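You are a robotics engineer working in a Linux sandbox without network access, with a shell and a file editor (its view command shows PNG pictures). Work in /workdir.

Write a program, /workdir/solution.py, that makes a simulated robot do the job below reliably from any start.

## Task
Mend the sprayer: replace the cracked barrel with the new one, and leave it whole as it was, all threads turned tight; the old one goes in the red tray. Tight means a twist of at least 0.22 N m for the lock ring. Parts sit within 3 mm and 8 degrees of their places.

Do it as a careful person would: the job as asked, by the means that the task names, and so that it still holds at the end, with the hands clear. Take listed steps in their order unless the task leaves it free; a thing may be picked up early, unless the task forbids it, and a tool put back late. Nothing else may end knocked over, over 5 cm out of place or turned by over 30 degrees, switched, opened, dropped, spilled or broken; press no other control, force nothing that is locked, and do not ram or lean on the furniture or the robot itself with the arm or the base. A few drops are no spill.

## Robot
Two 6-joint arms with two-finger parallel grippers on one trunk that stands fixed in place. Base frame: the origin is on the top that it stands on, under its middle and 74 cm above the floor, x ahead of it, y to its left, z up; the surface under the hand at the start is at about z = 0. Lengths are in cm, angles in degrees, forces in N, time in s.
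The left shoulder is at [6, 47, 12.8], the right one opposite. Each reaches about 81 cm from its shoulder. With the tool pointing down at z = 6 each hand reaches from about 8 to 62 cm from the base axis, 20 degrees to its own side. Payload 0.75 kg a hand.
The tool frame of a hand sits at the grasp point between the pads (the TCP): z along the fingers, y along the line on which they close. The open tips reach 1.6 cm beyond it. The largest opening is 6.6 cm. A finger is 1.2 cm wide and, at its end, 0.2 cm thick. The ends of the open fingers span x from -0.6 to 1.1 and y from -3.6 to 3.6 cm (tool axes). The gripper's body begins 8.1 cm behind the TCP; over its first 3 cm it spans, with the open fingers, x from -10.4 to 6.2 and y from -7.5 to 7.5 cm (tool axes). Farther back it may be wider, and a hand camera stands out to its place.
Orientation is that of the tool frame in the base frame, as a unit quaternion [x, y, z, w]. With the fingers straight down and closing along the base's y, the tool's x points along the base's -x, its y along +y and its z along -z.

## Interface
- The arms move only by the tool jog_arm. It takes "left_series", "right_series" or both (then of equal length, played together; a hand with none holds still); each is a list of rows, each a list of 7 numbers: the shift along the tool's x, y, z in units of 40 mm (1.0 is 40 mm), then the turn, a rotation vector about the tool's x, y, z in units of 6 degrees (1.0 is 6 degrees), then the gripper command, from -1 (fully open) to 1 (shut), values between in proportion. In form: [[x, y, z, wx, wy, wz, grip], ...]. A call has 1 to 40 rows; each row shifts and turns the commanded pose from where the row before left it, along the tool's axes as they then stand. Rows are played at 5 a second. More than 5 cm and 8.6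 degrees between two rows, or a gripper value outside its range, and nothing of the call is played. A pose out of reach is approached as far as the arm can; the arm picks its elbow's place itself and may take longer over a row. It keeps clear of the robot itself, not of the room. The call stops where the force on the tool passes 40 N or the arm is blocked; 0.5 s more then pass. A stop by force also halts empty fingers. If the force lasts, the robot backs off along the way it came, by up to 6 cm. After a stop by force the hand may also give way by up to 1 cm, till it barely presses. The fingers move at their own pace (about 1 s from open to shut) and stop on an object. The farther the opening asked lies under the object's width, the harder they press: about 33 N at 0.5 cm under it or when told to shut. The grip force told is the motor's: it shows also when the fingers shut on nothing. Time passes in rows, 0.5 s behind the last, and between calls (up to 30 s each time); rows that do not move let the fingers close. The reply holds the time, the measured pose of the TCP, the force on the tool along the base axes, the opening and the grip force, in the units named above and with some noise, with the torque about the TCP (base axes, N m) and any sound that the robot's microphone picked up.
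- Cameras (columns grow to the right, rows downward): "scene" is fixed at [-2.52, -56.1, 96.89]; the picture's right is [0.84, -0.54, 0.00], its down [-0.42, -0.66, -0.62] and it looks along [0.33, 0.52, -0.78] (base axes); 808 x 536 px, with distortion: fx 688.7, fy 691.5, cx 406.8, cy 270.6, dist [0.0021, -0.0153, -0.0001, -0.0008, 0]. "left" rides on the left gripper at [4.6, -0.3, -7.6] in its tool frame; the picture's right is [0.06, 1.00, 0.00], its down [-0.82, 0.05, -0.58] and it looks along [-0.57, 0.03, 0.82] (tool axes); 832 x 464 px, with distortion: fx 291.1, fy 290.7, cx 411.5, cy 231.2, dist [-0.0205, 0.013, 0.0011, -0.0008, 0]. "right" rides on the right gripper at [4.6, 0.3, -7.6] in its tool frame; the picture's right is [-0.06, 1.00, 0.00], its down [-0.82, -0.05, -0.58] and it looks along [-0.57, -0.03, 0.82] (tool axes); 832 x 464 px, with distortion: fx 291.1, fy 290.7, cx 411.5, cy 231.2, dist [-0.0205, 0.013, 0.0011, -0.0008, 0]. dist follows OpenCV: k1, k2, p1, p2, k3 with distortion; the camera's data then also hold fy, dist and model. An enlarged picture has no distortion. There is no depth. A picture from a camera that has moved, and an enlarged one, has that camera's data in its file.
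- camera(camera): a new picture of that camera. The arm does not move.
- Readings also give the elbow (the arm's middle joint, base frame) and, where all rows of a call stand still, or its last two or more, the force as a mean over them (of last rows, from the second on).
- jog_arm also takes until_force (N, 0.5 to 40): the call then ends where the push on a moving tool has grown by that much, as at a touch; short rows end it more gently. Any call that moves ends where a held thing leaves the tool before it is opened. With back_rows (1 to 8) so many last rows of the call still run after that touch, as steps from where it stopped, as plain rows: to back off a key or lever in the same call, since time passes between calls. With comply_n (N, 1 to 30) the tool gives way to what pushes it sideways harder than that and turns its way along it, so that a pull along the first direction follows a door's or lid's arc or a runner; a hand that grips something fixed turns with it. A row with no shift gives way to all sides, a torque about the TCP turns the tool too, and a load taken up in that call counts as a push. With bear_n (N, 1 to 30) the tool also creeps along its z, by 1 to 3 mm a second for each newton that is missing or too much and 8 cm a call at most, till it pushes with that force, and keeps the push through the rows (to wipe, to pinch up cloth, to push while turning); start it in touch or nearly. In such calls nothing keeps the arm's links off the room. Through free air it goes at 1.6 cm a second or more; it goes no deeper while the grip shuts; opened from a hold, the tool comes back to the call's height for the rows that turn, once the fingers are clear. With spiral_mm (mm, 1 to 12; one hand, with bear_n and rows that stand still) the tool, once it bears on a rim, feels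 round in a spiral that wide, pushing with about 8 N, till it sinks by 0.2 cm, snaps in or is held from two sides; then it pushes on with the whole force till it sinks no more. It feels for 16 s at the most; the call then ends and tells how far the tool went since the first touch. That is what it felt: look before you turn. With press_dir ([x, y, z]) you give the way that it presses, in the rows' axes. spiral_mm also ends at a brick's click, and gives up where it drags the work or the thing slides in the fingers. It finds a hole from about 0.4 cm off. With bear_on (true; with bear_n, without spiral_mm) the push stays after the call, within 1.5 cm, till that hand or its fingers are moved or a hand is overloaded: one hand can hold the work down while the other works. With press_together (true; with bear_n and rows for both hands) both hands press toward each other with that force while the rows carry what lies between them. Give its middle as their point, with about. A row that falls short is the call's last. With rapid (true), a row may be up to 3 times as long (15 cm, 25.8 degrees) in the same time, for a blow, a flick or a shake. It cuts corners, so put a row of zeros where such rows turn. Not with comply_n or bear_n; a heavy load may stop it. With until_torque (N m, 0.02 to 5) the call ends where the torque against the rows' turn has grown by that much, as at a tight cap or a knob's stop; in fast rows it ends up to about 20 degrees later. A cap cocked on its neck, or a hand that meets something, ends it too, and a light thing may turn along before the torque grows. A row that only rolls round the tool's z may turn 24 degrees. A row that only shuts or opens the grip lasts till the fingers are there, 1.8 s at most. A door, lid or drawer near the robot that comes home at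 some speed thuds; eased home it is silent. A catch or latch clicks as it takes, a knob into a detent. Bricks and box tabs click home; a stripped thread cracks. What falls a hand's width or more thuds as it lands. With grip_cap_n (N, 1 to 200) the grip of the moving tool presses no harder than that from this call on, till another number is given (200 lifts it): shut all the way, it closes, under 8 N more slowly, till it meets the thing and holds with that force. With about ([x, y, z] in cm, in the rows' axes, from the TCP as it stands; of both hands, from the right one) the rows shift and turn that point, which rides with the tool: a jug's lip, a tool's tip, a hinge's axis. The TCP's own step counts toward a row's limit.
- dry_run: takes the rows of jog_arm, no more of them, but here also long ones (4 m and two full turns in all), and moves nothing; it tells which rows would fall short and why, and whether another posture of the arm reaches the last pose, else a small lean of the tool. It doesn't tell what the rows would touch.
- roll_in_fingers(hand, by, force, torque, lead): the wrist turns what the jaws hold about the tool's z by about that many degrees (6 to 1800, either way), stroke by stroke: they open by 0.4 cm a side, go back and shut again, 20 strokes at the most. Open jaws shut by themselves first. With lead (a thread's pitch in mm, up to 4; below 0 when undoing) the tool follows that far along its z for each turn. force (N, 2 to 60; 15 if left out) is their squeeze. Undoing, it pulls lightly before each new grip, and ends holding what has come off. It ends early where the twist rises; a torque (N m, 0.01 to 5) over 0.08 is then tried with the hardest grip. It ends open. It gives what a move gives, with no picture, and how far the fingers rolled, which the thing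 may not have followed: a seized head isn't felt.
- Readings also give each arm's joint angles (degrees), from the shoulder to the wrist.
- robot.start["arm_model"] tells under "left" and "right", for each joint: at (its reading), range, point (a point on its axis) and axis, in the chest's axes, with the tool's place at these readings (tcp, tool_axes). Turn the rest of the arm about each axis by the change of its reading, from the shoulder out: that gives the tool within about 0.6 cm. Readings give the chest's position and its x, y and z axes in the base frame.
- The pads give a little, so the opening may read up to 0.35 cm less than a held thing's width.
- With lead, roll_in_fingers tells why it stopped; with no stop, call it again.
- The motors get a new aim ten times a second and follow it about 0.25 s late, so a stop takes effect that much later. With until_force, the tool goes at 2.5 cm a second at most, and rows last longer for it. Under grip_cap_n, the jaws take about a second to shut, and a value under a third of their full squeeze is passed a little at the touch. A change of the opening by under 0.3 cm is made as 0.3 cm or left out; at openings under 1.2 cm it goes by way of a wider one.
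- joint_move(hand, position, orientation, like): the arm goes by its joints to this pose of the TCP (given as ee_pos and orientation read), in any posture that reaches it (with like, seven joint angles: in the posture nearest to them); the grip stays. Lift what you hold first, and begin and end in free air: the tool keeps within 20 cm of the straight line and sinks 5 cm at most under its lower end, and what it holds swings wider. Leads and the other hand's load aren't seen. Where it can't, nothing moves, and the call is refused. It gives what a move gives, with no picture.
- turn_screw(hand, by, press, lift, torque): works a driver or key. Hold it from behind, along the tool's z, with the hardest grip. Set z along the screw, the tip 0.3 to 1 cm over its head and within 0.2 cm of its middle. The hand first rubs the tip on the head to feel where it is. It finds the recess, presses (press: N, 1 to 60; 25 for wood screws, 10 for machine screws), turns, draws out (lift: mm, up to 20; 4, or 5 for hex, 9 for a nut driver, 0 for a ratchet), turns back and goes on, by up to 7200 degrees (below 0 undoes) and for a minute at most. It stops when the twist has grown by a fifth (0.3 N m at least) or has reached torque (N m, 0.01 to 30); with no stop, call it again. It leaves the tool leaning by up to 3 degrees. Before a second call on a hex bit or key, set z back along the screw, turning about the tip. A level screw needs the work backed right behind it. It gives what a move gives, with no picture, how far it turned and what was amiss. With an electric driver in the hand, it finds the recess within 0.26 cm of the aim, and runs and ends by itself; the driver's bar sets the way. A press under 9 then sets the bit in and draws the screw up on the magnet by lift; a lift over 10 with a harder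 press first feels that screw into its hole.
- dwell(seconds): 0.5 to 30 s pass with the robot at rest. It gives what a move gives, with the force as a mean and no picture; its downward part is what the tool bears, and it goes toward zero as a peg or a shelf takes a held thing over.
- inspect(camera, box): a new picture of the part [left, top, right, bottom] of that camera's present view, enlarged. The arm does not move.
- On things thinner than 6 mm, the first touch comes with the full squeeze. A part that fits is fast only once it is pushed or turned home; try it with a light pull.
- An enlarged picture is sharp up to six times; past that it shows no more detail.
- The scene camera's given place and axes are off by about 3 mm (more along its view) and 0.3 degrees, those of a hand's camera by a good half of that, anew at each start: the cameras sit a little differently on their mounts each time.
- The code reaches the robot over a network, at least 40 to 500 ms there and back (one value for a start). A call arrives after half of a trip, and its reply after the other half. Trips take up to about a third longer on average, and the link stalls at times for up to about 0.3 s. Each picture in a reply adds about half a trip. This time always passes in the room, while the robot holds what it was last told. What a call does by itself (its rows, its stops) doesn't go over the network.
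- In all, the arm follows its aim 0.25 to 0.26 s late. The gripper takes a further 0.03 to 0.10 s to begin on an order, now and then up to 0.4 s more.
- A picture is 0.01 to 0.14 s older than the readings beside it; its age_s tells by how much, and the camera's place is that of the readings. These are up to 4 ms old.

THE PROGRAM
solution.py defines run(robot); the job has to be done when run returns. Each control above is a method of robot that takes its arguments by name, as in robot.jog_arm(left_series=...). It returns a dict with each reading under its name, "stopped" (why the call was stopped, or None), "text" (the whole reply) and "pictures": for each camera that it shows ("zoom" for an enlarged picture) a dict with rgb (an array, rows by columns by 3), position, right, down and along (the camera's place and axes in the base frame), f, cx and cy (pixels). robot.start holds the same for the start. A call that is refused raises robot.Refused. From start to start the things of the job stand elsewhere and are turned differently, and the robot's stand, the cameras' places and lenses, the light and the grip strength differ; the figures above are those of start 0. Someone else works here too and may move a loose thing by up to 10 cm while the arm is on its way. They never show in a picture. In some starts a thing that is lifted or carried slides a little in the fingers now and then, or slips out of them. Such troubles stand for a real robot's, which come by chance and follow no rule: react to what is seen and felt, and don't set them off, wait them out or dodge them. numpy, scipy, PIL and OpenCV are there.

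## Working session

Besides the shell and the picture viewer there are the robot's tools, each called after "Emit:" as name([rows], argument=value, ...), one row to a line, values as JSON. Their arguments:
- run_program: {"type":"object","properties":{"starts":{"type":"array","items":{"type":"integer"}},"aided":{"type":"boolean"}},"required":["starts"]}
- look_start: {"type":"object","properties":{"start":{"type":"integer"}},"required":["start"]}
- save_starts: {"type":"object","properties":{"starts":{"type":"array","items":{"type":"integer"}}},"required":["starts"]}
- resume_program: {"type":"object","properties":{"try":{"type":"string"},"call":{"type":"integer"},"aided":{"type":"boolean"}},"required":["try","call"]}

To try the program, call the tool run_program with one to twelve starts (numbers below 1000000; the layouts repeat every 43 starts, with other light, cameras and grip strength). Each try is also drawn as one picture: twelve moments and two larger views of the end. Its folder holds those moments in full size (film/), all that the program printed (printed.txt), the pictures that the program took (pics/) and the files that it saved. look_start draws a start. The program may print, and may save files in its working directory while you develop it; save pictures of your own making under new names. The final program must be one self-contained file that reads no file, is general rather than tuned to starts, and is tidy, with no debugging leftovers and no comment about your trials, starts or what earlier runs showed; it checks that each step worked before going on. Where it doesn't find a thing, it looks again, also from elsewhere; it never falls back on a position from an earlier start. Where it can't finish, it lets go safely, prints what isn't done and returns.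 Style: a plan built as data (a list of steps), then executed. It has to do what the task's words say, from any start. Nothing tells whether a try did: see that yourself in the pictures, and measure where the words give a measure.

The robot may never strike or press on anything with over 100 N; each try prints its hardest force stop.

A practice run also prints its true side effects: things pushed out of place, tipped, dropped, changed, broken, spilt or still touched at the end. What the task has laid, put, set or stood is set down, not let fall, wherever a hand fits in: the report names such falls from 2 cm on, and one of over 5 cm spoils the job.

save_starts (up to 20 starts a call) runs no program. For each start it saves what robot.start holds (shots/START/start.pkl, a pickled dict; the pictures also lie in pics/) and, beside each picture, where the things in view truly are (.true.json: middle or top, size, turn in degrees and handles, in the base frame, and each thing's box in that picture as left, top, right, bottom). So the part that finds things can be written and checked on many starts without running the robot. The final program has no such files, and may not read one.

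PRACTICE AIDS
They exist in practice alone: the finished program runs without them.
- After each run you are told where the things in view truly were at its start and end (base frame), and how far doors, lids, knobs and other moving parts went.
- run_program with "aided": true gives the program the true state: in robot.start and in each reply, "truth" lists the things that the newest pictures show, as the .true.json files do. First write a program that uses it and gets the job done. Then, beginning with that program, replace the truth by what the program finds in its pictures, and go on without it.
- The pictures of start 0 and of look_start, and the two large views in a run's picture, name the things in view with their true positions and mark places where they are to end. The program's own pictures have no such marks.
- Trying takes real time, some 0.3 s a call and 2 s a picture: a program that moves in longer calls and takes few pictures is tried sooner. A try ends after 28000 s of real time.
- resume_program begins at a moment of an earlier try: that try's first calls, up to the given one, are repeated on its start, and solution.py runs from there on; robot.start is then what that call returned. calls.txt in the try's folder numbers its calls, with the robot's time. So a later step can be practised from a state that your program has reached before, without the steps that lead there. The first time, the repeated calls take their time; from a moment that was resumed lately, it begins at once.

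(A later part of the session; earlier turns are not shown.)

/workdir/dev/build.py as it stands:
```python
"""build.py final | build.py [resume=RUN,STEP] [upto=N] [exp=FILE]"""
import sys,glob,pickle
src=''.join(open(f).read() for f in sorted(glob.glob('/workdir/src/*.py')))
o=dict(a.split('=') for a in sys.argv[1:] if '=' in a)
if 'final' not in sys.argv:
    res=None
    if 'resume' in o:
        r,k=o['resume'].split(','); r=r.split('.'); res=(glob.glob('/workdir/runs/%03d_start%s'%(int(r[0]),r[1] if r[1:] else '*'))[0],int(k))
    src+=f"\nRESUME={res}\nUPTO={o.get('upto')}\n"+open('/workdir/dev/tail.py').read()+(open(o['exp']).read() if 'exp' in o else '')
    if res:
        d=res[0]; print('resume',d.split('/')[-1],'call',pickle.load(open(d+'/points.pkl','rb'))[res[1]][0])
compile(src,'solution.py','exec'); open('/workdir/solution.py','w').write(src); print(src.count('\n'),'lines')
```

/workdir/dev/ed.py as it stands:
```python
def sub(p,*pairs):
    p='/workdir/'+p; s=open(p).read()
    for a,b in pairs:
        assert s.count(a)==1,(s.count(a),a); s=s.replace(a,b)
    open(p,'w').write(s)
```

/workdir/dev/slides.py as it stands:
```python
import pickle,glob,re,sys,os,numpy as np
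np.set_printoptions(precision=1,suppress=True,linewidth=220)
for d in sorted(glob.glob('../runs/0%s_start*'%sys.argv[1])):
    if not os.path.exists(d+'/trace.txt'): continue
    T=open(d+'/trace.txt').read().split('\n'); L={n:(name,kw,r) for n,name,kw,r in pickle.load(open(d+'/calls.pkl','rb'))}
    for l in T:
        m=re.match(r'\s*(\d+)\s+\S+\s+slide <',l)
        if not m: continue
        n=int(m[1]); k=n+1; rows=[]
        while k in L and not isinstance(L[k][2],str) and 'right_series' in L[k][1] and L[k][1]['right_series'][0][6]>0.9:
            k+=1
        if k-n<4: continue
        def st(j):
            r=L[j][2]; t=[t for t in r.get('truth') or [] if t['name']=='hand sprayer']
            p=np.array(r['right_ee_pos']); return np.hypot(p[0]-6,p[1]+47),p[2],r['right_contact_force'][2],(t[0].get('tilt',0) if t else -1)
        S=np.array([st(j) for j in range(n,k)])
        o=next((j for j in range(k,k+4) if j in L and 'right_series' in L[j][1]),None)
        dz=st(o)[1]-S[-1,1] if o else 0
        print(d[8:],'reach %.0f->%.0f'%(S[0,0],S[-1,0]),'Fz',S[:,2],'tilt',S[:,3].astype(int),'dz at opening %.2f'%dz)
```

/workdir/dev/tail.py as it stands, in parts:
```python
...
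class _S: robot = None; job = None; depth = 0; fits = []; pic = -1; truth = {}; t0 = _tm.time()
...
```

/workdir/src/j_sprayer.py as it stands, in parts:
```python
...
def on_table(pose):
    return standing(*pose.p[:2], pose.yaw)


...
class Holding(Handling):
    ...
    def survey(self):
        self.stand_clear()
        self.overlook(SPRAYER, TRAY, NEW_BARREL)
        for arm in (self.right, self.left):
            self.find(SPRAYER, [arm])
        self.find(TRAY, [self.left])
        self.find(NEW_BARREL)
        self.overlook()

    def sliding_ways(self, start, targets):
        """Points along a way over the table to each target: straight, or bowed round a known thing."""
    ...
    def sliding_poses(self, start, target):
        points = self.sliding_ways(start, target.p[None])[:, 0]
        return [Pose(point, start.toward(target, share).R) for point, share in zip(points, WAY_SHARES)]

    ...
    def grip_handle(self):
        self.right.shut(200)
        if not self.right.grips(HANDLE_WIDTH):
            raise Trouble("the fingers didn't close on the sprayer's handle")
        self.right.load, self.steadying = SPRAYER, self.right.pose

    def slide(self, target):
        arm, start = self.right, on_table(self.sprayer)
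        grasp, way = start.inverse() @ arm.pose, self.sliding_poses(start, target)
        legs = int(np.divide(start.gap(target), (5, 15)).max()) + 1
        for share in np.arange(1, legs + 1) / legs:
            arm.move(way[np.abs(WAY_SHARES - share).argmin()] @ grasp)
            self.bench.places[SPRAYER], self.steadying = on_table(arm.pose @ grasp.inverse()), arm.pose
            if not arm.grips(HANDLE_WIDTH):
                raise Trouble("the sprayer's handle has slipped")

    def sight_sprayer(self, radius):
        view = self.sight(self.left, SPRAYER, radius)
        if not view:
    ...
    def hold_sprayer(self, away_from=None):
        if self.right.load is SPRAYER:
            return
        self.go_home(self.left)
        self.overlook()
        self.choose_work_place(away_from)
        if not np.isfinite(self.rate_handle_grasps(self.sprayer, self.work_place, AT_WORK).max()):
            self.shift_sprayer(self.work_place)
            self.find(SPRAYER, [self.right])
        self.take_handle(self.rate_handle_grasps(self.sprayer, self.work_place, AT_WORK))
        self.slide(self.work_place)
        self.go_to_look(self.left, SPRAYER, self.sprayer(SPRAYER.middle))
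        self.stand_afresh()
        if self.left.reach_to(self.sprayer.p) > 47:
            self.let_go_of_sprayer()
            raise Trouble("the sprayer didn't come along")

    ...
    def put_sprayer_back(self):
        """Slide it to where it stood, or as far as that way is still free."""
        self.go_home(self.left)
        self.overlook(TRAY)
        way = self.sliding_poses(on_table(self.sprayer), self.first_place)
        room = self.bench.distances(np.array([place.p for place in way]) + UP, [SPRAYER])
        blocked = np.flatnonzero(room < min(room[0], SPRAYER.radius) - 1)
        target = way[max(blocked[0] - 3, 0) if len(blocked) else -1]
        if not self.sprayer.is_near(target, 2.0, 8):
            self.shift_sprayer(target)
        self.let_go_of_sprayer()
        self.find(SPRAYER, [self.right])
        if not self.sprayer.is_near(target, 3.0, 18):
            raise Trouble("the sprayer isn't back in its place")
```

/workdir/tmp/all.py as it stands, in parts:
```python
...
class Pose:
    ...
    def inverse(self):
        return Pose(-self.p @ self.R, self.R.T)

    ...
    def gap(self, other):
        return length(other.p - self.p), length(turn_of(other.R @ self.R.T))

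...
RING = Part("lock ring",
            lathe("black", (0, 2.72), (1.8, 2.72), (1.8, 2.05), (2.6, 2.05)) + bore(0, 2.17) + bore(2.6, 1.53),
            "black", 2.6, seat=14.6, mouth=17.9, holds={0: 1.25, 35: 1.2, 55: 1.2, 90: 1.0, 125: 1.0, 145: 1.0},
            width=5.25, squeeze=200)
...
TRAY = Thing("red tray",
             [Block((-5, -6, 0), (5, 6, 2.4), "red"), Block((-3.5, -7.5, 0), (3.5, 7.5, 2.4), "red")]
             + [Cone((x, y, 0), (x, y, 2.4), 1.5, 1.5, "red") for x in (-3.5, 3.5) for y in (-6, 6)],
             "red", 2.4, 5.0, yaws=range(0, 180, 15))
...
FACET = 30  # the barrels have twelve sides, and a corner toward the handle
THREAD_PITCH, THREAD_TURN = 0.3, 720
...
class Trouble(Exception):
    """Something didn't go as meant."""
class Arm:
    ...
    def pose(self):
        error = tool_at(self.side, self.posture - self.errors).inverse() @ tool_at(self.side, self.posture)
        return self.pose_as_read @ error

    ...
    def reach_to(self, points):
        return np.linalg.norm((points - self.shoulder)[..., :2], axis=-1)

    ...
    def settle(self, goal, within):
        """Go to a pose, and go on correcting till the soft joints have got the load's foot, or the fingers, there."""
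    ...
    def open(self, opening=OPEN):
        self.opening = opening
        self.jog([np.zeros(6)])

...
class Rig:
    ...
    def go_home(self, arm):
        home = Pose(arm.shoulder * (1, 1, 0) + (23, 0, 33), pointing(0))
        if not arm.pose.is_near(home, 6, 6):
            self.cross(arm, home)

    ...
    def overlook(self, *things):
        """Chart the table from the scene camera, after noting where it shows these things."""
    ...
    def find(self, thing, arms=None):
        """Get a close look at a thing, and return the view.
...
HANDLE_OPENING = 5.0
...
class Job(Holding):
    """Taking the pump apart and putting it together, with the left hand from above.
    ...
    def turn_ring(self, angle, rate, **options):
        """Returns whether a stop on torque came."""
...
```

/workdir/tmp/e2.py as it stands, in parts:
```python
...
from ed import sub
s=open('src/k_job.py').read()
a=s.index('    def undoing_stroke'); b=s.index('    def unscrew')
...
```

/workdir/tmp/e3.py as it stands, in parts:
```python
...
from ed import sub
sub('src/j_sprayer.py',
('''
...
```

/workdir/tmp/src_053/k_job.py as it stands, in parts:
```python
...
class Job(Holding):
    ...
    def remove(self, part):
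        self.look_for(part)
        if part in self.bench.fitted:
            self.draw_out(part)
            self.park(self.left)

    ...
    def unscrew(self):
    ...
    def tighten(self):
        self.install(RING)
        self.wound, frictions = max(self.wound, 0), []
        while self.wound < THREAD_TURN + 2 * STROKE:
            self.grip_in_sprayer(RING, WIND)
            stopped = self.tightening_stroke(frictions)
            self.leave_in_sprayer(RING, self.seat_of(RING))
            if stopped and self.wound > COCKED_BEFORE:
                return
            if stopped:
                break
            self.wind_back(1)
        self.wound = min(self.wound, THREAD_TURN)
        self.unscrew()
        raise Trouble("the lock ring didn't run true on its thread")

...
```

```bash
cd /workdir/dev; sed -i "s/if j in L and 'right_series' in L\[j\]\[1\]),None)/if j in L and 'right_series' in L[j][1] and not isinstance(L[j][2],str)),None)/; s/        S=np.array(\[st(j) for j in range(n,k)\])/        S=np.array([st(j) for j in range(n,k) if 'right_ee_pos' in L[j][2]])/" slides.py; python3 slides.py '5[34]'; python3 slides.py 45
```

```text
053_start270 reach 40->43 Fz [ 3.4 -4.7 -5.6 -5.6 -1.8] tilt [0 0 0 0 0] dz at opening -0.07
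053_start270 reach 42->40 Fz [ 1.6 -0.7 -0.6 -3.4 -0.4] tilt [0 0 0 0 0] dz at opening -0.06
053_start272 reach 41->49 Fz [4.  3.4 5.1 4.3] tilt [0 0 0 0] dz at opening -0.33
053_start272 reach 46->42 Fz [-7.4 -6.2  1.3] tilt [0 0 0] dz at opening 0.16
053_start273 reach 47->48 Fz [-0.7 -0.5 -0.9  0.8] tilt [0 0 0 0] dz at opening -0.03
053_start273 reach 48->47 Fz [ 1.3 -0.5  0.  -0.8] tilt [0 0 0 0] dz at opening 0.00
053_start275 reach 41->52 Fz [-1.3  2.6  3.5  3.6] tilt [0 0 0 0] dz at opening -0.08
053_start275 reach 49->42 Fz [-6.8 -6.7 -7.1] tilt [0 0 0] dz at opening 0.04
053_start276 reach 40->45 Fz [ 2.2 -5.5 -3.5  3.9] tilt [0 0 0 0] dz at opening 0.02
053_start276 reach 43->40 Fz [-7.3 -4.9 -6. ] tilt [0 0 0] dz at opening 0.13
053_start278 reach 31->43 Fz [-1.2  5.9  4.5  6.   5.3  7.4] tilt [0 0 0 0 0 0] dz at opening -0.02
053_start278 reach 43->31 Fz [ 0.6 -0.2 -0.3  0.4  0.2 -1.1] tilt [0 0 0 0 0 0] dz at opening -0.01
053_start279 reach 28->44 Fz [ 3.9 -6.2  7.5  5.5  8.4 10.6] tilt [0 0 0 0 0 0] dz at opening -0.46
053_start279 reach 40->29 Fz [-8.8 -8.1 -9.2  1.   1.2] tilt [0 0 1 1 1] dz at opening 0.08
054_start303 reach 49->66 Fz [ 0.1  1.4  1.   1.  -0.8 -0.3 -0.3 -2.4] tilt [0 0 0 0 0 0 0 0] dz at opening 0.00
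054_start303 reach 65->50 Fz [ 0.1 -0.2 -2.5 -3.5 -2.7 -4.2 -3.8 -0.6] tilt [0 6 6 5 1 0 0 0] dz at opening -0.01
054_start305 reach 33->47 Fz [ 4.6 -4.   4.1  4.7  4.7  4.2] tilt [0 0 0 0 0 0] dz at opening -0.14
054_start305 reach 44->33 Fz [-7.2 -8.1 -9.1 -9.   1.2] tilt [1 0 0 0 1] dz at opening 0.03
054_start312 reach 26->47 Fz [ 0.1 -0.7  3.   3.8  2.2  2.7  3. ] tilt [0 0 0 0 0 0 0] dz at opening 0.04
054_start312 reach 43->26 Fz [-7.3 -8.8 -9.  -8.2 -2.   3.7] tilt [0 0 0 0 0 0] dz at opening -0.04
054_start316 reach 47->48 Fz [0.3 0.3 0.2 0.4] tilt [0 0 0 0] dz at opening -0.01
054_start316 reach 48->47 Fz [ 0.7  0.  -0.8  0. ] tilt [0 0 0 0] dz at opening 0.01
054_start319 reach 40->41 Fz [ 3.  -5.4 -6.4 -6.4 -4.5] tilt [0 0 0 0 0] dz at opening -0.01
054_start319 reach 40->39 Fz [2.9 3.8 2.4 3.2] tilt [0 0 0 0] dz at opening 0.01
054_start321 reach 31->46 Fz [3.8 2.  6.7 5.  6.5] tilt [0 0 0 0 0] dz at opening 0.02
054_start321 reach 47->31 Fz [ 5.4 -1.3 -1.9 -4.1 -2.4] tilt [0 0 0 0 0] dz at opening 0.18
054_start322 reach 28->67 Fz [ 3.6  3.2  2.7  4.5  6.5  6.9  8.4 10.  11.6  7.2] tilt [ 0  0  0  0  0  0  0  0  2 11] dz at opening -0.96
054_start327 reach 30->43 Fz [3.5 3.4 4.  3.3 3. ] tilt [0 0 0 0 0] dz at opening 0.06
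054_start327 reach 40->31 Fz [-7.2 -9.2 -7.4 -0.4] tilt [0 0 0 0] dz at opening 0.00
054_start331 reach 36->43 Fz [1.6 1.2 3.1 2.1] tilt [0 0 0 0] dz at opening 0.11
054_start331 reach 41->37 Fz [-7.3 -6.5 -5.5] tilt [0 0 0] dz at opening -0.01
054_start365 reach 28->46 Fz [ 2.6 -7.3 -5.7  4.3  6.2  8.7  8.8] tilt [0 0 0 0 0 0 0] dz at opening -0.57
054_start365 reach 40->29 Fz [ -8.  -10.4  -9.7  -0.5   0.    1. ] tilt [0 0 1 1 1 1] dz at opening 0.02
045_start227 reach 40->42 Fz [ 2.5 -5.8 -7.8 -5.1 -0.2] tilt [0 0 0 0 0] dz at opening 0.01
045_start227 reach 42->40 Fz [1.2 4.5 2.5 3.4] tilt [1 0 0 0] dz at opening -0.05
045_start229 reach 42->49 Fz [2.7 4.3 4.  5.5] tilt [0 0 0 0] dz at opening -0.17
045_start229 reach 47->44 Fz [ -6.9  -7.1 -10.4] tilt [0 0 0] dz at opening 0.21
045_start230 reach 47->48 Fz [ 0.8  0.7  0.5 -0.3] tilt [0 0 0 0] dz at opening 0.13
045_start230 reach 48->47 Fz [ 3.3 -1.6 -0.8 -0.6] tilt [0 0 0 0] dz at opening -0.01
045_start232 reach 42->52 Fz [3.1 2.6 2.3 1.3] tilt [0 0 0 0] dz at opening -0.01
045_start232 reach 49->42 Fz [-4.5 -6.8 -8.1] tilt [0 0 0] dz at opening 0.19
045_start233 reach 40->58 Fz [2.3 2.9 4.7 5.6 4.8] tilt [0 0 0 0 0] dz at opening -0.01
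045_start233 reach 53->39 Fz [-5.3 -7.4 -7.4 -8.5] tilt [0 0 0 1] dz at opening 0.01
045_start235 reach 31->47 Fz [3.6 3.5 3.6 5.  5.1] tilt [0 0 0 0 0] dz at opening 0.01
045_start235 reach 47->31 Fz [ 0.3 -4.1  0.3  0.5 -0.5] tilt [0 0 0 0 1] dz at opening 0.06
045_start236 reach 28->44 Fz [ 3.6 -4.2 -5.1  7.2  7.5  8.7  9.7] tilt [0 0 0 0 0 0 0] dz at opening -0.68
045_start245 reach 36->42 Fz [2.7 1.5 1.1 1.4] tilt [0 0 0 0] dz at opening 0.08
045_start245 reach 40->36 Fz [-4.9  0.2 -0.5] tilt [0 0 0] dz at opening -0.21
```

```bash
cd /workdir; rm -rf tmp/src_054; cp -r src tmp/src_054; cd dev; cat ed.py; python3 - <<'E'
from ed import sub
sub('src/j_sprayer.py',
('''    def slide(self, target):
        arm, start = self.right, on_table(self.sprayer)
        grasp, way = start.inverse() @ arm.pose, self.sliding_poses(start, target)
        legs = int(np.divide(start.gap(target), (5, 15)).max()) + 1
        for share in np.arange(1, legs + 1) / legs:
''','''    def slide(self, target):
        """The arm sags as it stretches, which would tip the sprayer: on a long way it takes the handle afresh."""
        arm, start = self.right, on_table(self.sprayer)
        grasp, way = start.inverse() @ arm.pose, self.sliding_poses(start, target)
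        legs, stretch = int(np.divide(start.gap(target), (5, 15)).max()) + 1, arm.reach_to(arm.pose.p)
        for share in np.arange(1, legs + 1) / legs:
            if abs(arm.reach_to(arm.pose.p) - stretch) > 17:
                arm.open(HANDLE_OPENING)
                arm.settle(self.sprayer @ grasp, 0.2)
                self.grip_handle()
                stretch = arm.reach_to(arm.pose.p)
'''),
('''        self.go_home(self.left)
        self.overlook(TRAY)
        way = self.sliding_poses(on_table(self.sprayer), self.first_place)
''','''        self.find(TRAY, [self.left])
        self.go_home(self.left)
        self.overlook()
        way = self.sliding_poses(on_table(self.sprayer), self.first_place)
'''),
('''            raise Trouble("the sprayer isn't back in its place")
''','''            raise Trouble("the sprayer isn't back in its place")
        if len(blocked):
            print("something is in the sprayer's way back, so it stays short of where it stood")
'''))
sub('src/k_job.py',
('''        self.wound = min(self.wound, THREAD_TURN)
        self.unscrew()
        raise Trouble''','''        if self.wound < FACET:  # it hasn't taken the thread, and would jam if it were turned back
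            self.remove(RING)
        else:
            self.wound = min(self.wound, THREAD_TURN)
            self.unscrew()
        raise Trouble'''))
E
python3 build.py resume=54.321,10 upto=11
```

```text
def sub(p,*pairs):
    p='/workdir/'+p; s=open(p).read()
    for a,b in pairs:
        assert s.count(a)==1,(s.count(a),a); s=s.replace(a,b)
    open(p,'w').write(s)
resume 054_start321 call 212
2234 lines
```

Emit:
resume_program(try="054_start321", call=212, aided=true)

```text
start 321: the program ran to its end; ended at 614 s after 83 calls; force stops 0; side effects: hs tank is still touched; picture: runs/055_start321/film.png
truly, at the start (base frame, cm): hand sprayer middle [24.1, -11.8, 7.9], turned -132.0 degrees; barrel middle [30.4, -36.5, 1.7], turned 4.0 degrees; dosing cup middle [24.2, -11.7, 18.5], turned -132.0 degrees; lock ring middle [24.2, -11.7, 15.9], turned -132.0 degrees; scrap top [30.2, 13.8, 0.4], turned -118.0 degrees; trap funnel middle [22.8, -45.1, 2.2], turned -91.0 degrees; trap bucket middle [29.4, -60.0, 4.3], turned -90.0 degrees; trap roof middle [38.4, -45.0, 0.9], turned -90.0 degrees; leaflet middle [56.5, -60.0, 13.3], turned -90.0 degrees; lure basket middle [23.9, -77.5, 2.2], turned -90.0 degrees
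truly, at the end (base frame, cm): hand sprayer middle [22.5, 4.2, 8.0], turned -133.0 degrees; barrel middle [22.5, 4.4, 12.7], turned -139.0 degrees; pump plunger middle [31.4, 41.5, 4.5], turned -76.0 degrees; dosing cup middle [31.7, 29.2, 2.1], turned -104.0 degrees; lock ring middle [22.5, 4.4, 15.9], turned -104.0 degrees; cracked barrel middle [31.2, 15.3, 5.7], turned 168.0 degrees; scrap top [30.3, 13.8, 0.4], turned -118.0 degrees; red tray middle [30.3, 13.8, 1.2], turned -118.0 degrees; leaflet middle [52.7, -7.1, 13.3], turned -95.0 degrees; trap funnel middle [22.8, -45.1, 2.2], turned -91.0 degrees
```

```bash
cd /workdir; cat runs/055_start321/printed.txt; grep -v "locate\|travel\|settle\|errors" runs/055_start321/trace.txt | cut -c1-170 | head -90
```

```text
212  472.2  === STEP 10 turn the lock ring tight real 687 s
212  472.2  tighten
212  472.2   install lock ring
212  472.2    look_for lock ring
212  472.2   grip_in_sprayer lock ring 150
212  472.2    hold_sprayer
219  485.9    shut L [200] None [22.43  4.7  16.99] w5.37 F[  4.6 -14.4   1.4] tw0.01 q6 -149.8
220  487.2       NOTE jog_arm ['stopped in row 2 (left hand): the torque grew by the amount asked; the commanded pose is now the measured one']
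220  487.2    roll L [70 10.00] True [22.48  4.69 17.  ] w5.37 F[-0.9  3.8 -0.2] tw-0.24 q6 -147.2
221  488.4    roll L [1.00 1.00] False [22.47  4.69 17.  ] w5.37 F[0.6 1.3 0.5] tw-0.09 q6 -147.3
222  489.5    roll L [1.00 1.00] False [22.48  4.69 17.  ] w5.37 F[-0.6  1.   0.5] tw0.05 q6 -147.3
223  490.6    roll L [1.00 1.00] False [22.48  4.69 16.99] w5.37 F[ 0.1 -1.3  1.7] tw0.08 q6 -146.4
224  491.8    roll L [1.00 1.00] False [22.5   4.69 16.99] w5.37 F[ 1.7 -2.8  2.1] tw0.12 q6 -145.6
225  493.0    roll L [1.00 1.00] False [22.51  4.7  16.99] w5.37 F[0.2 1.6 0.4] tw0.07 q6 -144.6
226  494.1    roll L [1.00 1.00] False [22.52  4.7  16.99] w5.37 F[ 1.7 -2.8  2.3] tw0.08 q6 -143.5
227  495.2    roll L [1.00 1.00] False [22.52  4.7  16.99] w5.37 F[-1.7  2.  -0.1] tw0.09 q6 -142.7
228  496.4    roll L [1.00 1.00] False [22.52  4.7  16.99] w5.37 F[-1.   1.7  0.1] tw0.05 q6 -141.3
229  497.6    roll L [1.00 1.00] False [22.52  4.7  16.99] w5.37 F[ 3.  -6.4  2.6] tw0.07 q6 -140.1
230  498.8    roll L [1.00 1.00] False [22.52  4.7  16.99] w5.37 F[ 2.2 -4.5  1.4] tw0.07 q6 -139.7
231  500.0    roll L [1.00 1.00] False [22.53  4.7  16.99] w5.37 F[ 2.5 -3.2  1.5] tw0.10 q6 -138.8
232  501.1    roll L [1.00 1.00] False [22.53  4.71 16.99] w5.37 F[ 2.9 -6.1  3.2] tw0.12 q6 -137.6
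233  502.2    roll L [1.00 1.00] False [22.53  4.71 16.99] w5.37 F[ 2.5 -3.4  1.1] tw0.09 q6 -136.6
234  503.4    roll L [1.00 1.00] False [22.53  4.71 16.99] w5.37 F[ 1.2 -4.6  0.6] tw0.12 q6 -135.5
235  504.5    roll L [1.00 1.00] False [22.53  4.71 16.99] w5.37 F[ 1.2 -0.9  0. ] tw0.10 q6 -134.5
236  505.7    roll L [1.00 1.00] False [22.53  4.71 16.99] w5.37 F[ 1.6 -7.2  3. ] tw0.05 q6 -133.4
237  506.9    roll L [1.00 1.00] False [22.53  4.71 17.  ] w5.37 F[-0.7  3.1 -0.2] tw0.09 q6 -132.6
238  508.1    roll L [1.00 1.00] False [22.53  4.71 16.99] w5.37 F[0.1 0.2 0.9] tw0.06 q6 -131.2
239  509.3    roll L [1.00 1.00] False [22.53  4.71 16.99] w5.37 F[ 0.1  0.2 -0.4] tw0.07 q6 -130.3
240  510.4    roll L [1.00 1.00] False [22.54  4.71 17.  ] w5.37 F[-0.9  2.6  0.3] tw0.06 q6 -129.4
241  511.6    roll L [1.00 1.00] False [22.54  4.71 17.  ] w5.37 F[-0.3 -0.3  0.3] tw0.08 q6 -128.3
242  512.7    roll L [1.00 1.00] False [22.54  4.71 16.99] w5.37 F[-0.7  0.6 -0.1] tw0.07 q6 -127.4
243  513.9    roll L [1.00 1.00] False [22.54  4.71 17.  ] w5.37 F[-0.2  1.5  0.5] tw0.07 q6 -126.2
244  515.0    roll L [1.00 1.00] False [22.58  4.72 17.  ] w5.37 F[ 2.4 -6.4  2.2] tw0.06 q6 -125.2
245  516.2    roll L [1.00 1.00] False [22.58  4.72 17.01] w5.37 F[-0.4  0.4  0.3] tw0.08 q6 -124.4
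246  517.3    roll L [1.00 1.00] False [22.58  4.72 17.01] w5.37 F[-1.9  3.2  0.3] tw0.06 q6 -123.5
247  518.4    roll L [1.00 1.00] False [22.58  4.73 17.01] w5.37 F[0.2 0.4 0.5] tw0.06 q6 -122.4
248  519.6    roll L [1.00 1.00] False [22.58  4.72 17.01] w5.37 F[-0.6  1.8 -0.6] tw0.02 q6 -121.4
249  520.7    roll L [1.00 1.00] False [22.58  4.72 17.01] w5.37 F[-1.5  3.6  0.2] tw0.08 q6 -120.2
250  521.9    roll L [1.00 1.00] False [22.58  4.72 17.01] w5.37 F[-0.6  2.6 -0.3] tw0.08 q6 -119.3
251  523.0    roll L [1.00 1.00] False [22.59  4.72 17.01] w5.37 F[-0.1  0.1  0.1] tw0.06 q6 -118.3
252  524.1    roll L [1.00 1.00] False [22.58  4.72 17.01] w5.37 F[-1.   5.   0.4] tw0.06 q6 -117.5
253  525.3    roll L [1.00 1.00] False [22.58  4.71 17.01] w5.37 F[ 0.1 -0.2  0.1] tw0.05 q6 -116.2
254  526.5    roll L [1.00 1.00] False [22.59  4.71 17.01] w5.37 F[ 2.  -5.9  2.9] tw0.07 q6 -115.0
255  527.6    roll L [1.00 1.00] False [22.59  4.72 17.01] w5.37 F[ 1.9 -3.2  0.3] tw0.04 q6 -114.5
256  529.9    roll L [70 10.00] False [22.55  4.53 16.97] w5.37 F[  5.6 -13.2   9.2] tw0.02 q6 -44.5
257  532.3    roll L [70 10.00] False [22.28  4.35 16.9 ] w5.37 F[ 1.  -3.4  4.5] tw0.07 q6 25.5
258  534.6    roll L [70 10.00] False [22.17  4.52 16.73] w5.37 F[ 2.5 -9.  11.6] tw0.08 q6 95.7
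259  536.3    roll L [34.29 10.00] False [22.29  4.61 16.68] w5.37 F[-0.3 -2.2  4.3] tw0.09 q6 129.8
259  536.3   stroke False wound 280 [0.02 0.07 0.08 0.09]
260  538.1   open L [] None [22.27  4.61 16.68] w6.56 F[-0.2 -1.2 -0.6] tw0.04 q6 129.8
262  544.4   roll L [-280.51] False [22.58  4.59 21.87] w6.56 F[-1.6  3.2 -1. ] tw-0.01 q6 -149.7
262  544.4   grip_in_sprayer lock ring 150
262  544.4    hold_sprayer
269  554.5    shut L [200] None [22.59  4.36 16.92] w5.34 F[ 1.5 -2.8  6. ] tw-0.03 q6 -149.7
270  557.3    roll L [70 10.00] False [22.57  4.36 16.8 ] w5.34 F[0.  0.6 5.8] tw0.06 q6 -80.3
271  559.6    roll L [70 10.00] False [22.54  4.37 16.75] w5.34 F[ 1.1 -1.   7.9] tw0.09 q6 -10.2
272  561.9    roll L [70 10.00] False [22.53  4.38 16.66] w5.34 F[ 2.1 -2.2  7.9] tw0.09 q6 59.8
273  565.9    roll L [45 3.00] False [22.57  4.42 16.62] w5.34 F[ 0.7 -1.   5.4] tw0.06 q6 105.2
274  568.6    roll L [24.79 3.00] False [22.6   4.42 16.61] w5.34 F[ 0.2 -1.7  6.2] tw0.05 q6 129.8
274  568.6   stroke False wound 559 [0.02 0.07 0.08 0.09 0.06 0.09 0.09 0.06 0.05]
275  570.4   open L [] None [22.59  4.41 16.6 ] w6.60 F[ 0.4 -1.   0.6] tw-0.00 q6 129.9
277  576.7   roll L [-280.01] False [22.53  4.19 21.58] w6.60 F[-0.8  2.  -0.7] tw-0.02 q6 -149.5
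277  576.7   grip_in_sprayer lock ring 150
277  576.7    hold_sprayer
285  588.6    shut L [200] None [22.63  4.23 16.88] w5.24 F[ 1.8 -6.9  0.4] tw0.01 q6 -149.6
286  594.6    roll L [45 3.00] False [22.63  4.23 16.88] w5.24 F[  3.8 -10.    4.6] tw0.05 q6 -105.3
287  598.5    roll L [45 3.00] False [22.67  4.29 16.87] w5.24 F[ 1.1 -1.8 -0.2] tw0.09 q6 -60.0
288  602.5    roll L [45 3.00] False [22.77  4.36 16.83] w5.24 F[ 3.8 -8.6  2.6] tw0.03 q6 -15.2
289  606.1       NOTE jog_arm ['stopped in row 14 (left hand): the torque grew by the amount asked; the commanded pose is now the measured one']
289  606.1    roll L [45 3.00] True [22.76  4.33 16.84] w5.24 F[-0.1  0.5 -0.1] tw-0.23 q6 19.7
290  607.3    roll L [1.00 1.00] False [22.74  4.33 16.82] w5.24 F[ 0.  -0.7 -0.7] tw-0.05 q6 19.6
291  608.4    roll L [1.00 1.00] False [22.74  4.33 16.81] w5.24 F[-0.7  3.1  0.5] tw0.08 q6 19.6
292  609.6    roll L [1.00 1.00] False [22.74  4.33 16.81] w5.24 F[0.1 2.  0.7] tw0.21 q6 19.6
293  610.7    roll L [1.00 1.00] False [22.73  4.33 16.81] w5.24 F[-0.4 -2.3 -0.2] tw0.44 q6 19.6
293  610.7   stroke True wound 728 [0.02 0.07 0.08 0.09 0.06 0.09 0.09 0.06 0.05 0.05 0.09 0.03]
294  612.0   open L [] None [22.79  4.36 16.81] w6.60 F[ 1.1 -0.1  0.3] tw0.03 q6 22.0
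295  614.2  PRINT done: turn the lock ring tight
295  614.2  END real 993 s cpu 3 s
```

```bash
cd /workdir/dev; cat > exp_bind.py <<'E'

_ts = Job.tightening_stroke
def _ts2(self, frictions):
    if not getattr(_S, 'bound', 0):
        _S.bound = 1; self.turn_ring(2.0, 1.0); return True
    return _ts(self, frictions)
Job.tightening_stroke = _ts2
E
python3 build.py resume=54.321,10 upto=11 exp=exp_bind.py
```

```text
resume 054_start321 call 212
2241 lines
```

Emit:
resume_program(try="054_start321", call=212, aided=true)

```text
start 321: the program ran to its end; ended at 707 s after 113 calls; force stops 0; side effects: hs tank is still touched; picture: runs/056_start321/film.png
truly, at the start (base frame, cm): hand sprayer middle [24.1, -11.8, 7.9], turned -132.0 degrees; barrel middle [30.4, -36.5, 1.7], turned 4.0 degrees; dosing cup middle [24.2, -11.7, 18.5], turned -132.0 degrees; lock ring middle [24.2, -11.7, 15.9], turned -132.0 degrees; scrap top [30.2, 13.8, 0.4], turned -118.0 degrees; trap funnel middle [22.8, -45.1, 2.2], turned -91.0 degrees; trap bucket middle [29.4, -60.0, 4.3], turned -90.0 degrees; trap roof middle [38.4, -45.0, 0.9], turned -90.0 degrees; leaflet middle [56.5, -60.0, 13.3], turned -90.0 degrees; lure basket middle [23.9, -77.5, 2.2], turned -90.0 degrees
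truly, at the end (base frame, cm): hand sprayer middle [22.3, 4.5, 7.9], turned -131.0 degrees; barrel middle [22.4, 4.6, 12.6], turned -131.0 degrees; pump plunger middle [31.4, 41.5, 4.5], turned -76.0 degrees; dosing cup middle [31.7, 29.2, 2.1], turned -104.0 degrees; lock ring middle [22.4, 4.6, 15.9], turned -163.0 degrees; cracked barrel middle [31.2, 15.3, 5.7], turned 168.0 degrees; scrap top [30.3, 13.8, 0.4], turned -118.0 degrees; red tray middle [30.3, 13.8, 1.2], turned -118.0 degrees; leaflet middle [52.7, -7.1, 13.3], turned -95.0 degrees; trap funnel middle [22.8, -45.1, 2.2], turned -91.0 degrees
turn the lock ring tight: the lock ring didn't run true on its thread
turn the lock ring tight: the lock ring isn't where it was
```

```bash
cd /workdir; grep -v "settle\|errors\|roll L .1.00" runs/056_start321/trace.txt | cut -c1-190 | head -120
```

```text
212  472.2  === STEP 10 turn the lock ring tight real 1 s
212  472.2  tighten
212  472.2   install lock ring
212  472.2    look_for lock ring
212  472.2   grip_in_sprayer lock ring 150
212  472.2    hold_sprayer
213  477.5    travel L <[22.35  4.75 21.8 ] y-99 t179.5> off [ 0.01 -0.21  0.31] 0.4 q [ -69.   19.   65.    1.   95. -150.]
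214  477.5    locate sprayer m0.83 q0.83 s0.89 [22.56  4.49  7.86] y-129.9 t1.0 TRUE [22.1, 4.6, 7.9] y-130 t1
216  480.2    locate sprayer m0.87 q0.87 s0.89 [22.56  4.47  7.83] y-130.1 t1.0 TRUE [22.1, 4.6, 7.9] y-130 t1
219  486.4    shut L [200] None [22.47  4.83 17.1 ] w5.41 F[  4.  -10.8  -0.1] tw0.01 q6 -149.7
220  487.8   roll L [2.00 1.00] False [22.46  4.84 17.1 ] w5.41 F[-1.3  1.1 -1.3] tw0.21 q6 -149.2
221  489.1   open L [] None [22.46  4.83 17.12] w6.60 F[  3.4 -10.7   1.1] tw0.05 q6 -147.8
222  491.4   remove lock ring
222  491.4    look_for lock ring
222  491.4    grip_in_sprayer lock ring
222  491.4     hold_sprayer
223  496.4     travel L <[22.5   4.65 21.8 ] y125 t179.0> off [0.01 0.   0.83] 0.9 q [-69.  18.  66.   1.  95. -14.]
224  496.4     locate sprayer m0.79 q0.79 s0.96 [22.32  4.64  7.93] y-130.3 t0.2 TRUE [22.1, 4.6, 7.9] y-130 t0
226  499.6     locate sprayer m0.77 q0.77 s0.94 [22.35  4.63  7.92] y-130.4 t0.2 TRUE [22.1, 4.6, 7.9] y-130 t0
229  506.9     shut L [200] None [22.39  4.67 17.26] w5.20 F[ 2.5 -7.6 10.8] tw-0.04 q6 -13.3
229  506.9    lift_out lock ring
229  506.9     eases_to 18.00 0.10
231  512.3      bear L [4.00 2.82] 0.21 [22.37  4.69 17.53] w5.20 F[-2.5  5.3 -9.1] tw0.01 q6 -13.4
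232  514.7      bear L [4.00 1.40 -4.00] 0.82 [22.51  4.64 18.35] w5.20 F[-1.   2.8 -4.4] tw-0.04 q6 -17.4
234  518.9      bear L [4.00 2.14] 2.56 [22.48  4.65 21.18] w5.20 F[-1.6  4.8 -4.9] tw-0.03 q6 -17.4
235  520.4    park L
236  524.4     travel L <[16.   23.    6.05] y120 t180.0> off [-0.  -0.5  0.2] 0.2 q [-68.  -8. 133.   0.  55.  -8.]
237  524.4     hold q0.85 s0.89 /10 foot [-0.14  0.06  2.12] axis [  2.04   0.73 -57.26] mid [16.11 22.45  5.44] TRUE [15.6, 22.5, 5.5] y-105 t1 h 4.17
237  524.4     set_down L <[16. 23.  0.] y-60 t0.0>
240  533.1      bear L [3.00 3.50] 1.00 [16.04 23.06  2.13] w5.20 F[ 0.6 -1.   3.3] tw0.01 q6 -8.6
241  536.6      bear L [3.00 2.67] 0.00 [16.05 23.06  2.13] w5.20 F[ 0.5 -2.9  3.4] tw0.03 q6 -8.6
242  537.9      open L [6.60] None [16.06 23.11  2.09] w6.60 F[-0.3 -1.   4.3] tw-0.00 q6 -8.6
244  540.5      locate lock ring m0.91 q0.91 s1.00 [16.06 23.05  1.26] y-59.6 t0.4 TRUE [15.6, 23.1, 1.3] y-105 t0
244  540.5   TROUBLE the lock ring didn't run true on its thread
244  540.5  PRINT turn the lock ring tight: the lock ring didn't run true on its thread
244  540.5  recover
245  542.4   open L [] None [16.   22.96  8.19] w6.60 F[ 0.5 -2.  -4.9] tw-0.02 q6 -7.6
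246  544.5   find sprayer
247  546.8    travel L <[18.07 15.92 27.  ] y111 t180.0> off [0.06 0.23 0.51] 1.0 q [-69.  -5.  87.   0.  97.  -0.]
248  546.8    locate sprayer m0.94 q0.94 s0.95 [22.21  4.77  7.77] y-130.0 t0.8 TRUE [22.0, 4.7, 7.9] y-130 t0
248  546.8  === STEP 10 turn the lock ring tight real 145 s
248  546.8  tighten
248  546.8   install lock ring
248  546.8    look_for lock ring
248  546.8    bring lock ring
248  546.8    hold_sprayer
248  546.8    pick_up L lock ring <[16.06 23.05 -0.04] y-60 t0.0> <[0.15 0.   2.05] y180 t180.0>
249  550.4     travel L <[16.14 22.92  9.01] y120 t180.0> off [-0.01  0.05 -0.02] 0.9 q [-67. -11. 130.  -0.  62.  -6.]
250  550.4      hunt lock ring q0.77 s0.45 <[14.03 28.75  2.13] y-180 t179.6> 1.9s
250  550.4     locate lock ring m0.14 q0.15 s1.00 [14.08 24.41  1.29] y-59.6 t0.3 TRUE [13.6, 28.6, 1.3] y-106 t0
250  550.4     TROUBLE the lock ring isn't where it was
250  550.4  PRINT turn the lock ring tight: the lock ring isn't where it was
250  550.4  recover
251  555.2   open L [] None [16.11 23.05  8.97] w6.60 F[ 3.  -6.3 -0.3] tw-0.08 q6 -6.3
252  557.5   find sprayer
253  559.8    travel L <[17.98 16.   27.  ] y111 t180.0> off [-0.11  0.06  0.44] 0.8 q [-69.  -5.  87.   0.  98.  -1.]
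254  559.8    locate sprayer m0.94 q0.94 s0.95 [22.21  4.76  7.74] y-129.9 t0.9 TRUE [22.0, 4.7, 7.9] y-130 t0
254  559.8  === STEP 10 turn the lock ring tight real 170 s
254  559.8  tighten
254  559.8   install lock ring
254  559.8    look_for lock ring
254  559.8     find lock ring
255  563.5      travel L <[11.41 34.11 21.  ] y113 t180.0> off [ 0.27 -0.14  0.15] 1.1 q [-67. -43. 128.   0.  94.   1.]
256  563.5       hunt lock ring q0.90 s1.00 <[14.1  28.63 -0.4 ] y0 t0.3> 2.0s
256  563.5      locate lock ring m0.86 q0.91 s1.00 [14.   28.82  1.33] y0.1 t5.3 TRUE [13.6, 28.6, 1.3] y-106 t0
256  563.5    bring lock ring
256  563.5    hold_sprayer
256  563.5    pick_up L lock ring <[14.   28.82  0.03] y0 t0.0> <[0.15 0.   2.05] y180 t180.0>
257  570.7     travel L <[14.15 28.82  9.08] y-180 t180.0> off [-0.12  0.08  0.11] 0.5 q [-66. -25. 141.  -0.  63. -65.]
258  570.7     locate lock ring m0.89 q0.89 s1.00 [14.11 28.51  1.17] y0.0 t0.4 TRUE [13.6, 28.6, 1.3] y-106 t0
261  575.0     locate lock ring m0.88 q0.88 s1.00 [14.11 28.54  1.25] y0.1 t0.6 TRUE [13.6, 28.6, 1.3] y-106 t0
264  580.8     shut L [200] None [14.17 28.69  1.93] w5.24 F[ 1.2 -3.1  9.7] tw0.01 q6 -65.8
265  583.0    insert lock ring
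266  587.0     travel L <[22.44  4.51 22.29] y125 t179.1> off [0.08 0.06 0.61] 0.7 q [-69.  20.  62.   0.  98. -14.]
267  587.0     locate sprayer m0.78 q0.78 s0.61 [22.23  4.7   7.83] y-130.0 t0.8 TRUE [22.0, 4.7, 7.9] y-130 t0
267  587.0     hold q0.95 s0.77 /1 foot [0.1  0.01 1.84] axis [  0.84   0.16 -57.29] mid [22.46  4.68 22.37] TRUE [22.2, 4.7, 22.3] y-160 t0 h 21.13
269  590.3     locate sprayer m0.79 q0.79 s0.60 [22.25  4.68  7.87] y-130.0 t0.8 TRUE [22.0, 4.7, 7.9] y-130 t0
269  590.3     hold q0.90 s0.74 /1 foot [0.17 0.04 1.94] axis [ -0.5   -0.33 -57.3 ] mid [22.4   4.65 20.65] TRUE [22.1, 4.7, 20.5] y-160 t1 h 19.38
271  594.3     eases_to 15.20 0.55
273  600.0      bear L [4.00 3.66] 3.58 [22.48  4.58 17.13] w5.24 F[  3.3 -11.5   8. ] tw-0.01 q6 -13.7
274  602.4      bear L [4.00 1.42] 0.00 [22.48  4.59 17.13] w5.24 F[ 3.5 -9.3  5.7] tw0.01 q6 -13.7
275  604.2     open L [] None [22.45  4.58 17.13] w6.60 F[-0.5  0.   0.8] tw-0.04 q6 -13.7
277  606.5    locate sprayer m0.84 q0.84 s0.95 [22.26  4.68  7.84] y-130.1 t0.5 TRUE [22.0, 4.7, 7.9] y-130 t0
277  606.5    spot lock ring 15.199583333333333 q0.92 h15.37 t2; q0.91 h15.43 t2; q0.90 h15.56 t2; q0.47 h16.75 t4; q0.37 h17.16 t2; TRUE [22.1, 4.8, 16.5] y-160 t0
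277  606.5   grip_in_sprayer lock ring 150
277  606.5    hold_sprayer
278  612.6    travel L <[22.38  4.71 21.8 ] y-99 t179.5> off [-0.    0.06  0.85] 0.7 q [ -69.   19.   64.   -0.   96. -150.]
279  612.6    locate sprayer m0.90 q0.91 s0.89 [22.44  4.54  7.85] y-130.2 t0.2 TRUE [22.0, 4.6, 7.9] y-130 t0
281  615.2    locate sprayer m0.89 q0.89 s0.89 [22.43  4.53  7.82] y-130.2 t0.2 TRUE [22.0, 4.6, 7.9] y-130 t0
284  621.5    shut L [200] None [22.45  4.55 17.3 ] w5.37 F[0.2 1.8 4.4] tw0.01 q6 -149.6
285  624.2    roll L [70 10.00] False [22.45  4.59 17.24] w5.37 F[-1.   1.6  6.4] tw0.08 q6 -80.5
286  626.6    roll L [70 10.00] False [22.46  4.6  17.17] w5.37 F[-0.9  2.9  5.1] tw0.06 q6 -10.4
287  629.0    roll L [70 10.00] False [22.4   4.58 17.11] w5.37 F[-2.3  4.5  3.5] tw0.03 q6 60.0
288  631.4    roll L [69.99 10.00] False [22.44  4.58 17.02] w5.37 F[-3.3  5.1  2.6] tw0.08 q6 129.7
288  631.4   stroke False wound 280 [0.08 0.06 0.03 0.08]
289  633.2   open L [] None [22.41  4.57 17.02] w6.60 F[-0.4  0.2 -1.1] tw-0.01 q6 129.7
291  639.5   roll L [-280.41] False [22.55  4.54 21.98] w6.60 F[ 0.5 -1.   2.3] tw-0.02 q6 -149.5
291  639.5   grip_in_sprayer lock ring 150
291  639.5    hold_sprayer
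292  640.6    travel L <[22.48  4.6  21.8 ] y-99 t179.8> off [ 0.12 -0.07  0.17] 0.4 q [ -69.   20.   65.    0.   96. -150.]
293  640.6    locate sprayer m0.91 q0.91 s0.88 [22.52  4.51  7.81] y-130.3 t0.1 TRUE [22.1, 4.6, 7.9] y-130 t0
295  643.1    locate sprayer m0.92 q0.92 s0.89 [22.5   4.47  7.8 ] y-130.3 t0.1 TRUE [22.1, 4.6, 7.9] y-130 t0
298  648.8    shut L [200] None [22.58  4.54 16.65] w5.27 F[ 0.3 -1.2  0.6] tw0.05 q6 -149.0
299  651.4    roll L [70 10.00] False [22.56  4.54 16.58] w5.27 F[ 2.5 -8.5 11. ] tw0.10 q6 -79.5
300  653.7    roll L [70 10.00] False [22.52  4.51 16.5 ] w5.24 F[-0.6 -0.3  3.9] tw0.05 q6 -9.5
301  656.1    roll L [70 10.00] False [22.5   4.51 16.43] w5.24 F[ 1.2 -5.7  8.8] tw0.08 q6 60.4
302  660.1    roll L [45 3.00] False [22.5   4.55 16.39] w5.24 F[ 0.2 -2.7  6.6] tw0.08 q6 105.3
303  662.8    roll L [24.69 3.00] False [22.5   4.58 16.36] w5.24 F[-1.3 -0.7  2.6] tw0.07 q6 130.2
303  662.8   stroke False wound 559 [0.08 0.06 0.03 0.08 0.1  0.05 0.08 0.08 0.07]
304  664.1   open L [] None [22.55  4.6  16.35] w6.56 F[-0.6  1.8  1.4] tw0.05 q6 130.3
306  670.5   roll L [-280.41] False [22.68  4.6  21.24] w6.56 F[-2.6  5.1 -3.2] tw-0.01 q6 -149.2
306  670.5   grip_in_sprayer lock ring 150
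306  670.5    hold_sprayer
307  671.6    travel L <[22.59  4.55 21.8 ] y-99 t179.9> off [0.12 0.1  0.19] 0.6 q [ -69.   19.   65.    0.   95. -150.]
308  671.6    locate sprayer m0.89 q0.89 s0.88 [22.6   4.44  7.82] y-130.6 t0.1 TRUE [22.2, 4.6, 7.9] y-130 t0
310  674.4    locate sprayer m0.90 q0.90 s0.89 [22.6   4.45  7.81] y-130.6 t0.2 TRUE [22.2, 4.6, 7.9] y-130 t0
313  680.7    shut L [200] None [22.61  4.53 16.64] w5.30 F[-0.3 -1.4  5.8] tw-0.00 q6 -149.2
314  684.6    roll L [45 3.00] False [22.6   4.53 16.59] w5.30 F[-3.5  8.5  0.1] tw0.04 q6 -104.6
315  688.6    roll L [45 3.00] False [22.61  4.52 16.55] w5.30 F[-0.7  4.6  2.1] tw0.06 q6 -59.8
316  692.5    roll L [45 3.00] False [22.59  4.5  16.51] w5.30 F[-1.6  3.7 -0.2] tw0.06 q6 -14.8
```

```bash
cd /workdir/dev; python3 build.py resume=54.322,3
```

```text
resume 054_start322 call 31
2234 lines
```

Emit:
resume_program(try="054_start322", call=31, aided=true)

```text
start 322: the program ran to its end; ended at 699 s after 323 calls; force stops 0; side effects: none; picture: runs/057_start322/film.png
truly, at the start (base frame, cm): hand sprayer middle [22.5, -16.4, 7.9], turned -88.0 degrees; barrel middle [37.8, -8.3, 5.3], turned 67.0 degrees; dosing cup middle [22.5, -16.3, 18.5], turned -88.0 degrees; lock ring middle [22.5, -16.3, 15.9], turned -88.0 degrees; scrap top [24.4, 7.7, 0.4], turned -88.0 degrees; trap funnel middle [27.9, -45.0, 2.2], turned -90.0 degrees; trap roof middle [43.4, -45.0, 0.9], turned -90.0 degrees; trap bucket middle [34.4, -60.0, 4.3], turned -90.0 degrees
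truly, at the end (base frame, cm): hand sprayer middle [22.7, -15.8, 7.9], turned -89.0 degrees; dosing cup middle [22.7, -15.7, 18.5], turned -91.0 degrees; lock ring middle [22.7, -15.7, 15.9], turned -65.0 degrees; cracked barrel middle [22.2, 8.2, 5.7], turned -129.0 degrees; scrap top [22.0, 8.2, 0.4], turned -85.0 degrees; trap funnel middle [27.9, -45.0, 2.2], turned -90.0 degrees; trap bucket middle [34.4, -60.0, 4.3], turned -90.0 degrees; trap roof middle [43.4, -45.0, 0.9], turned -90.0 degrees; leaflet middle [61.5, -60.0, 13.3], turned -90.0 degrees; lure basket middle [28.9, -77.5, 2.2], turned -90.0 degrees
```

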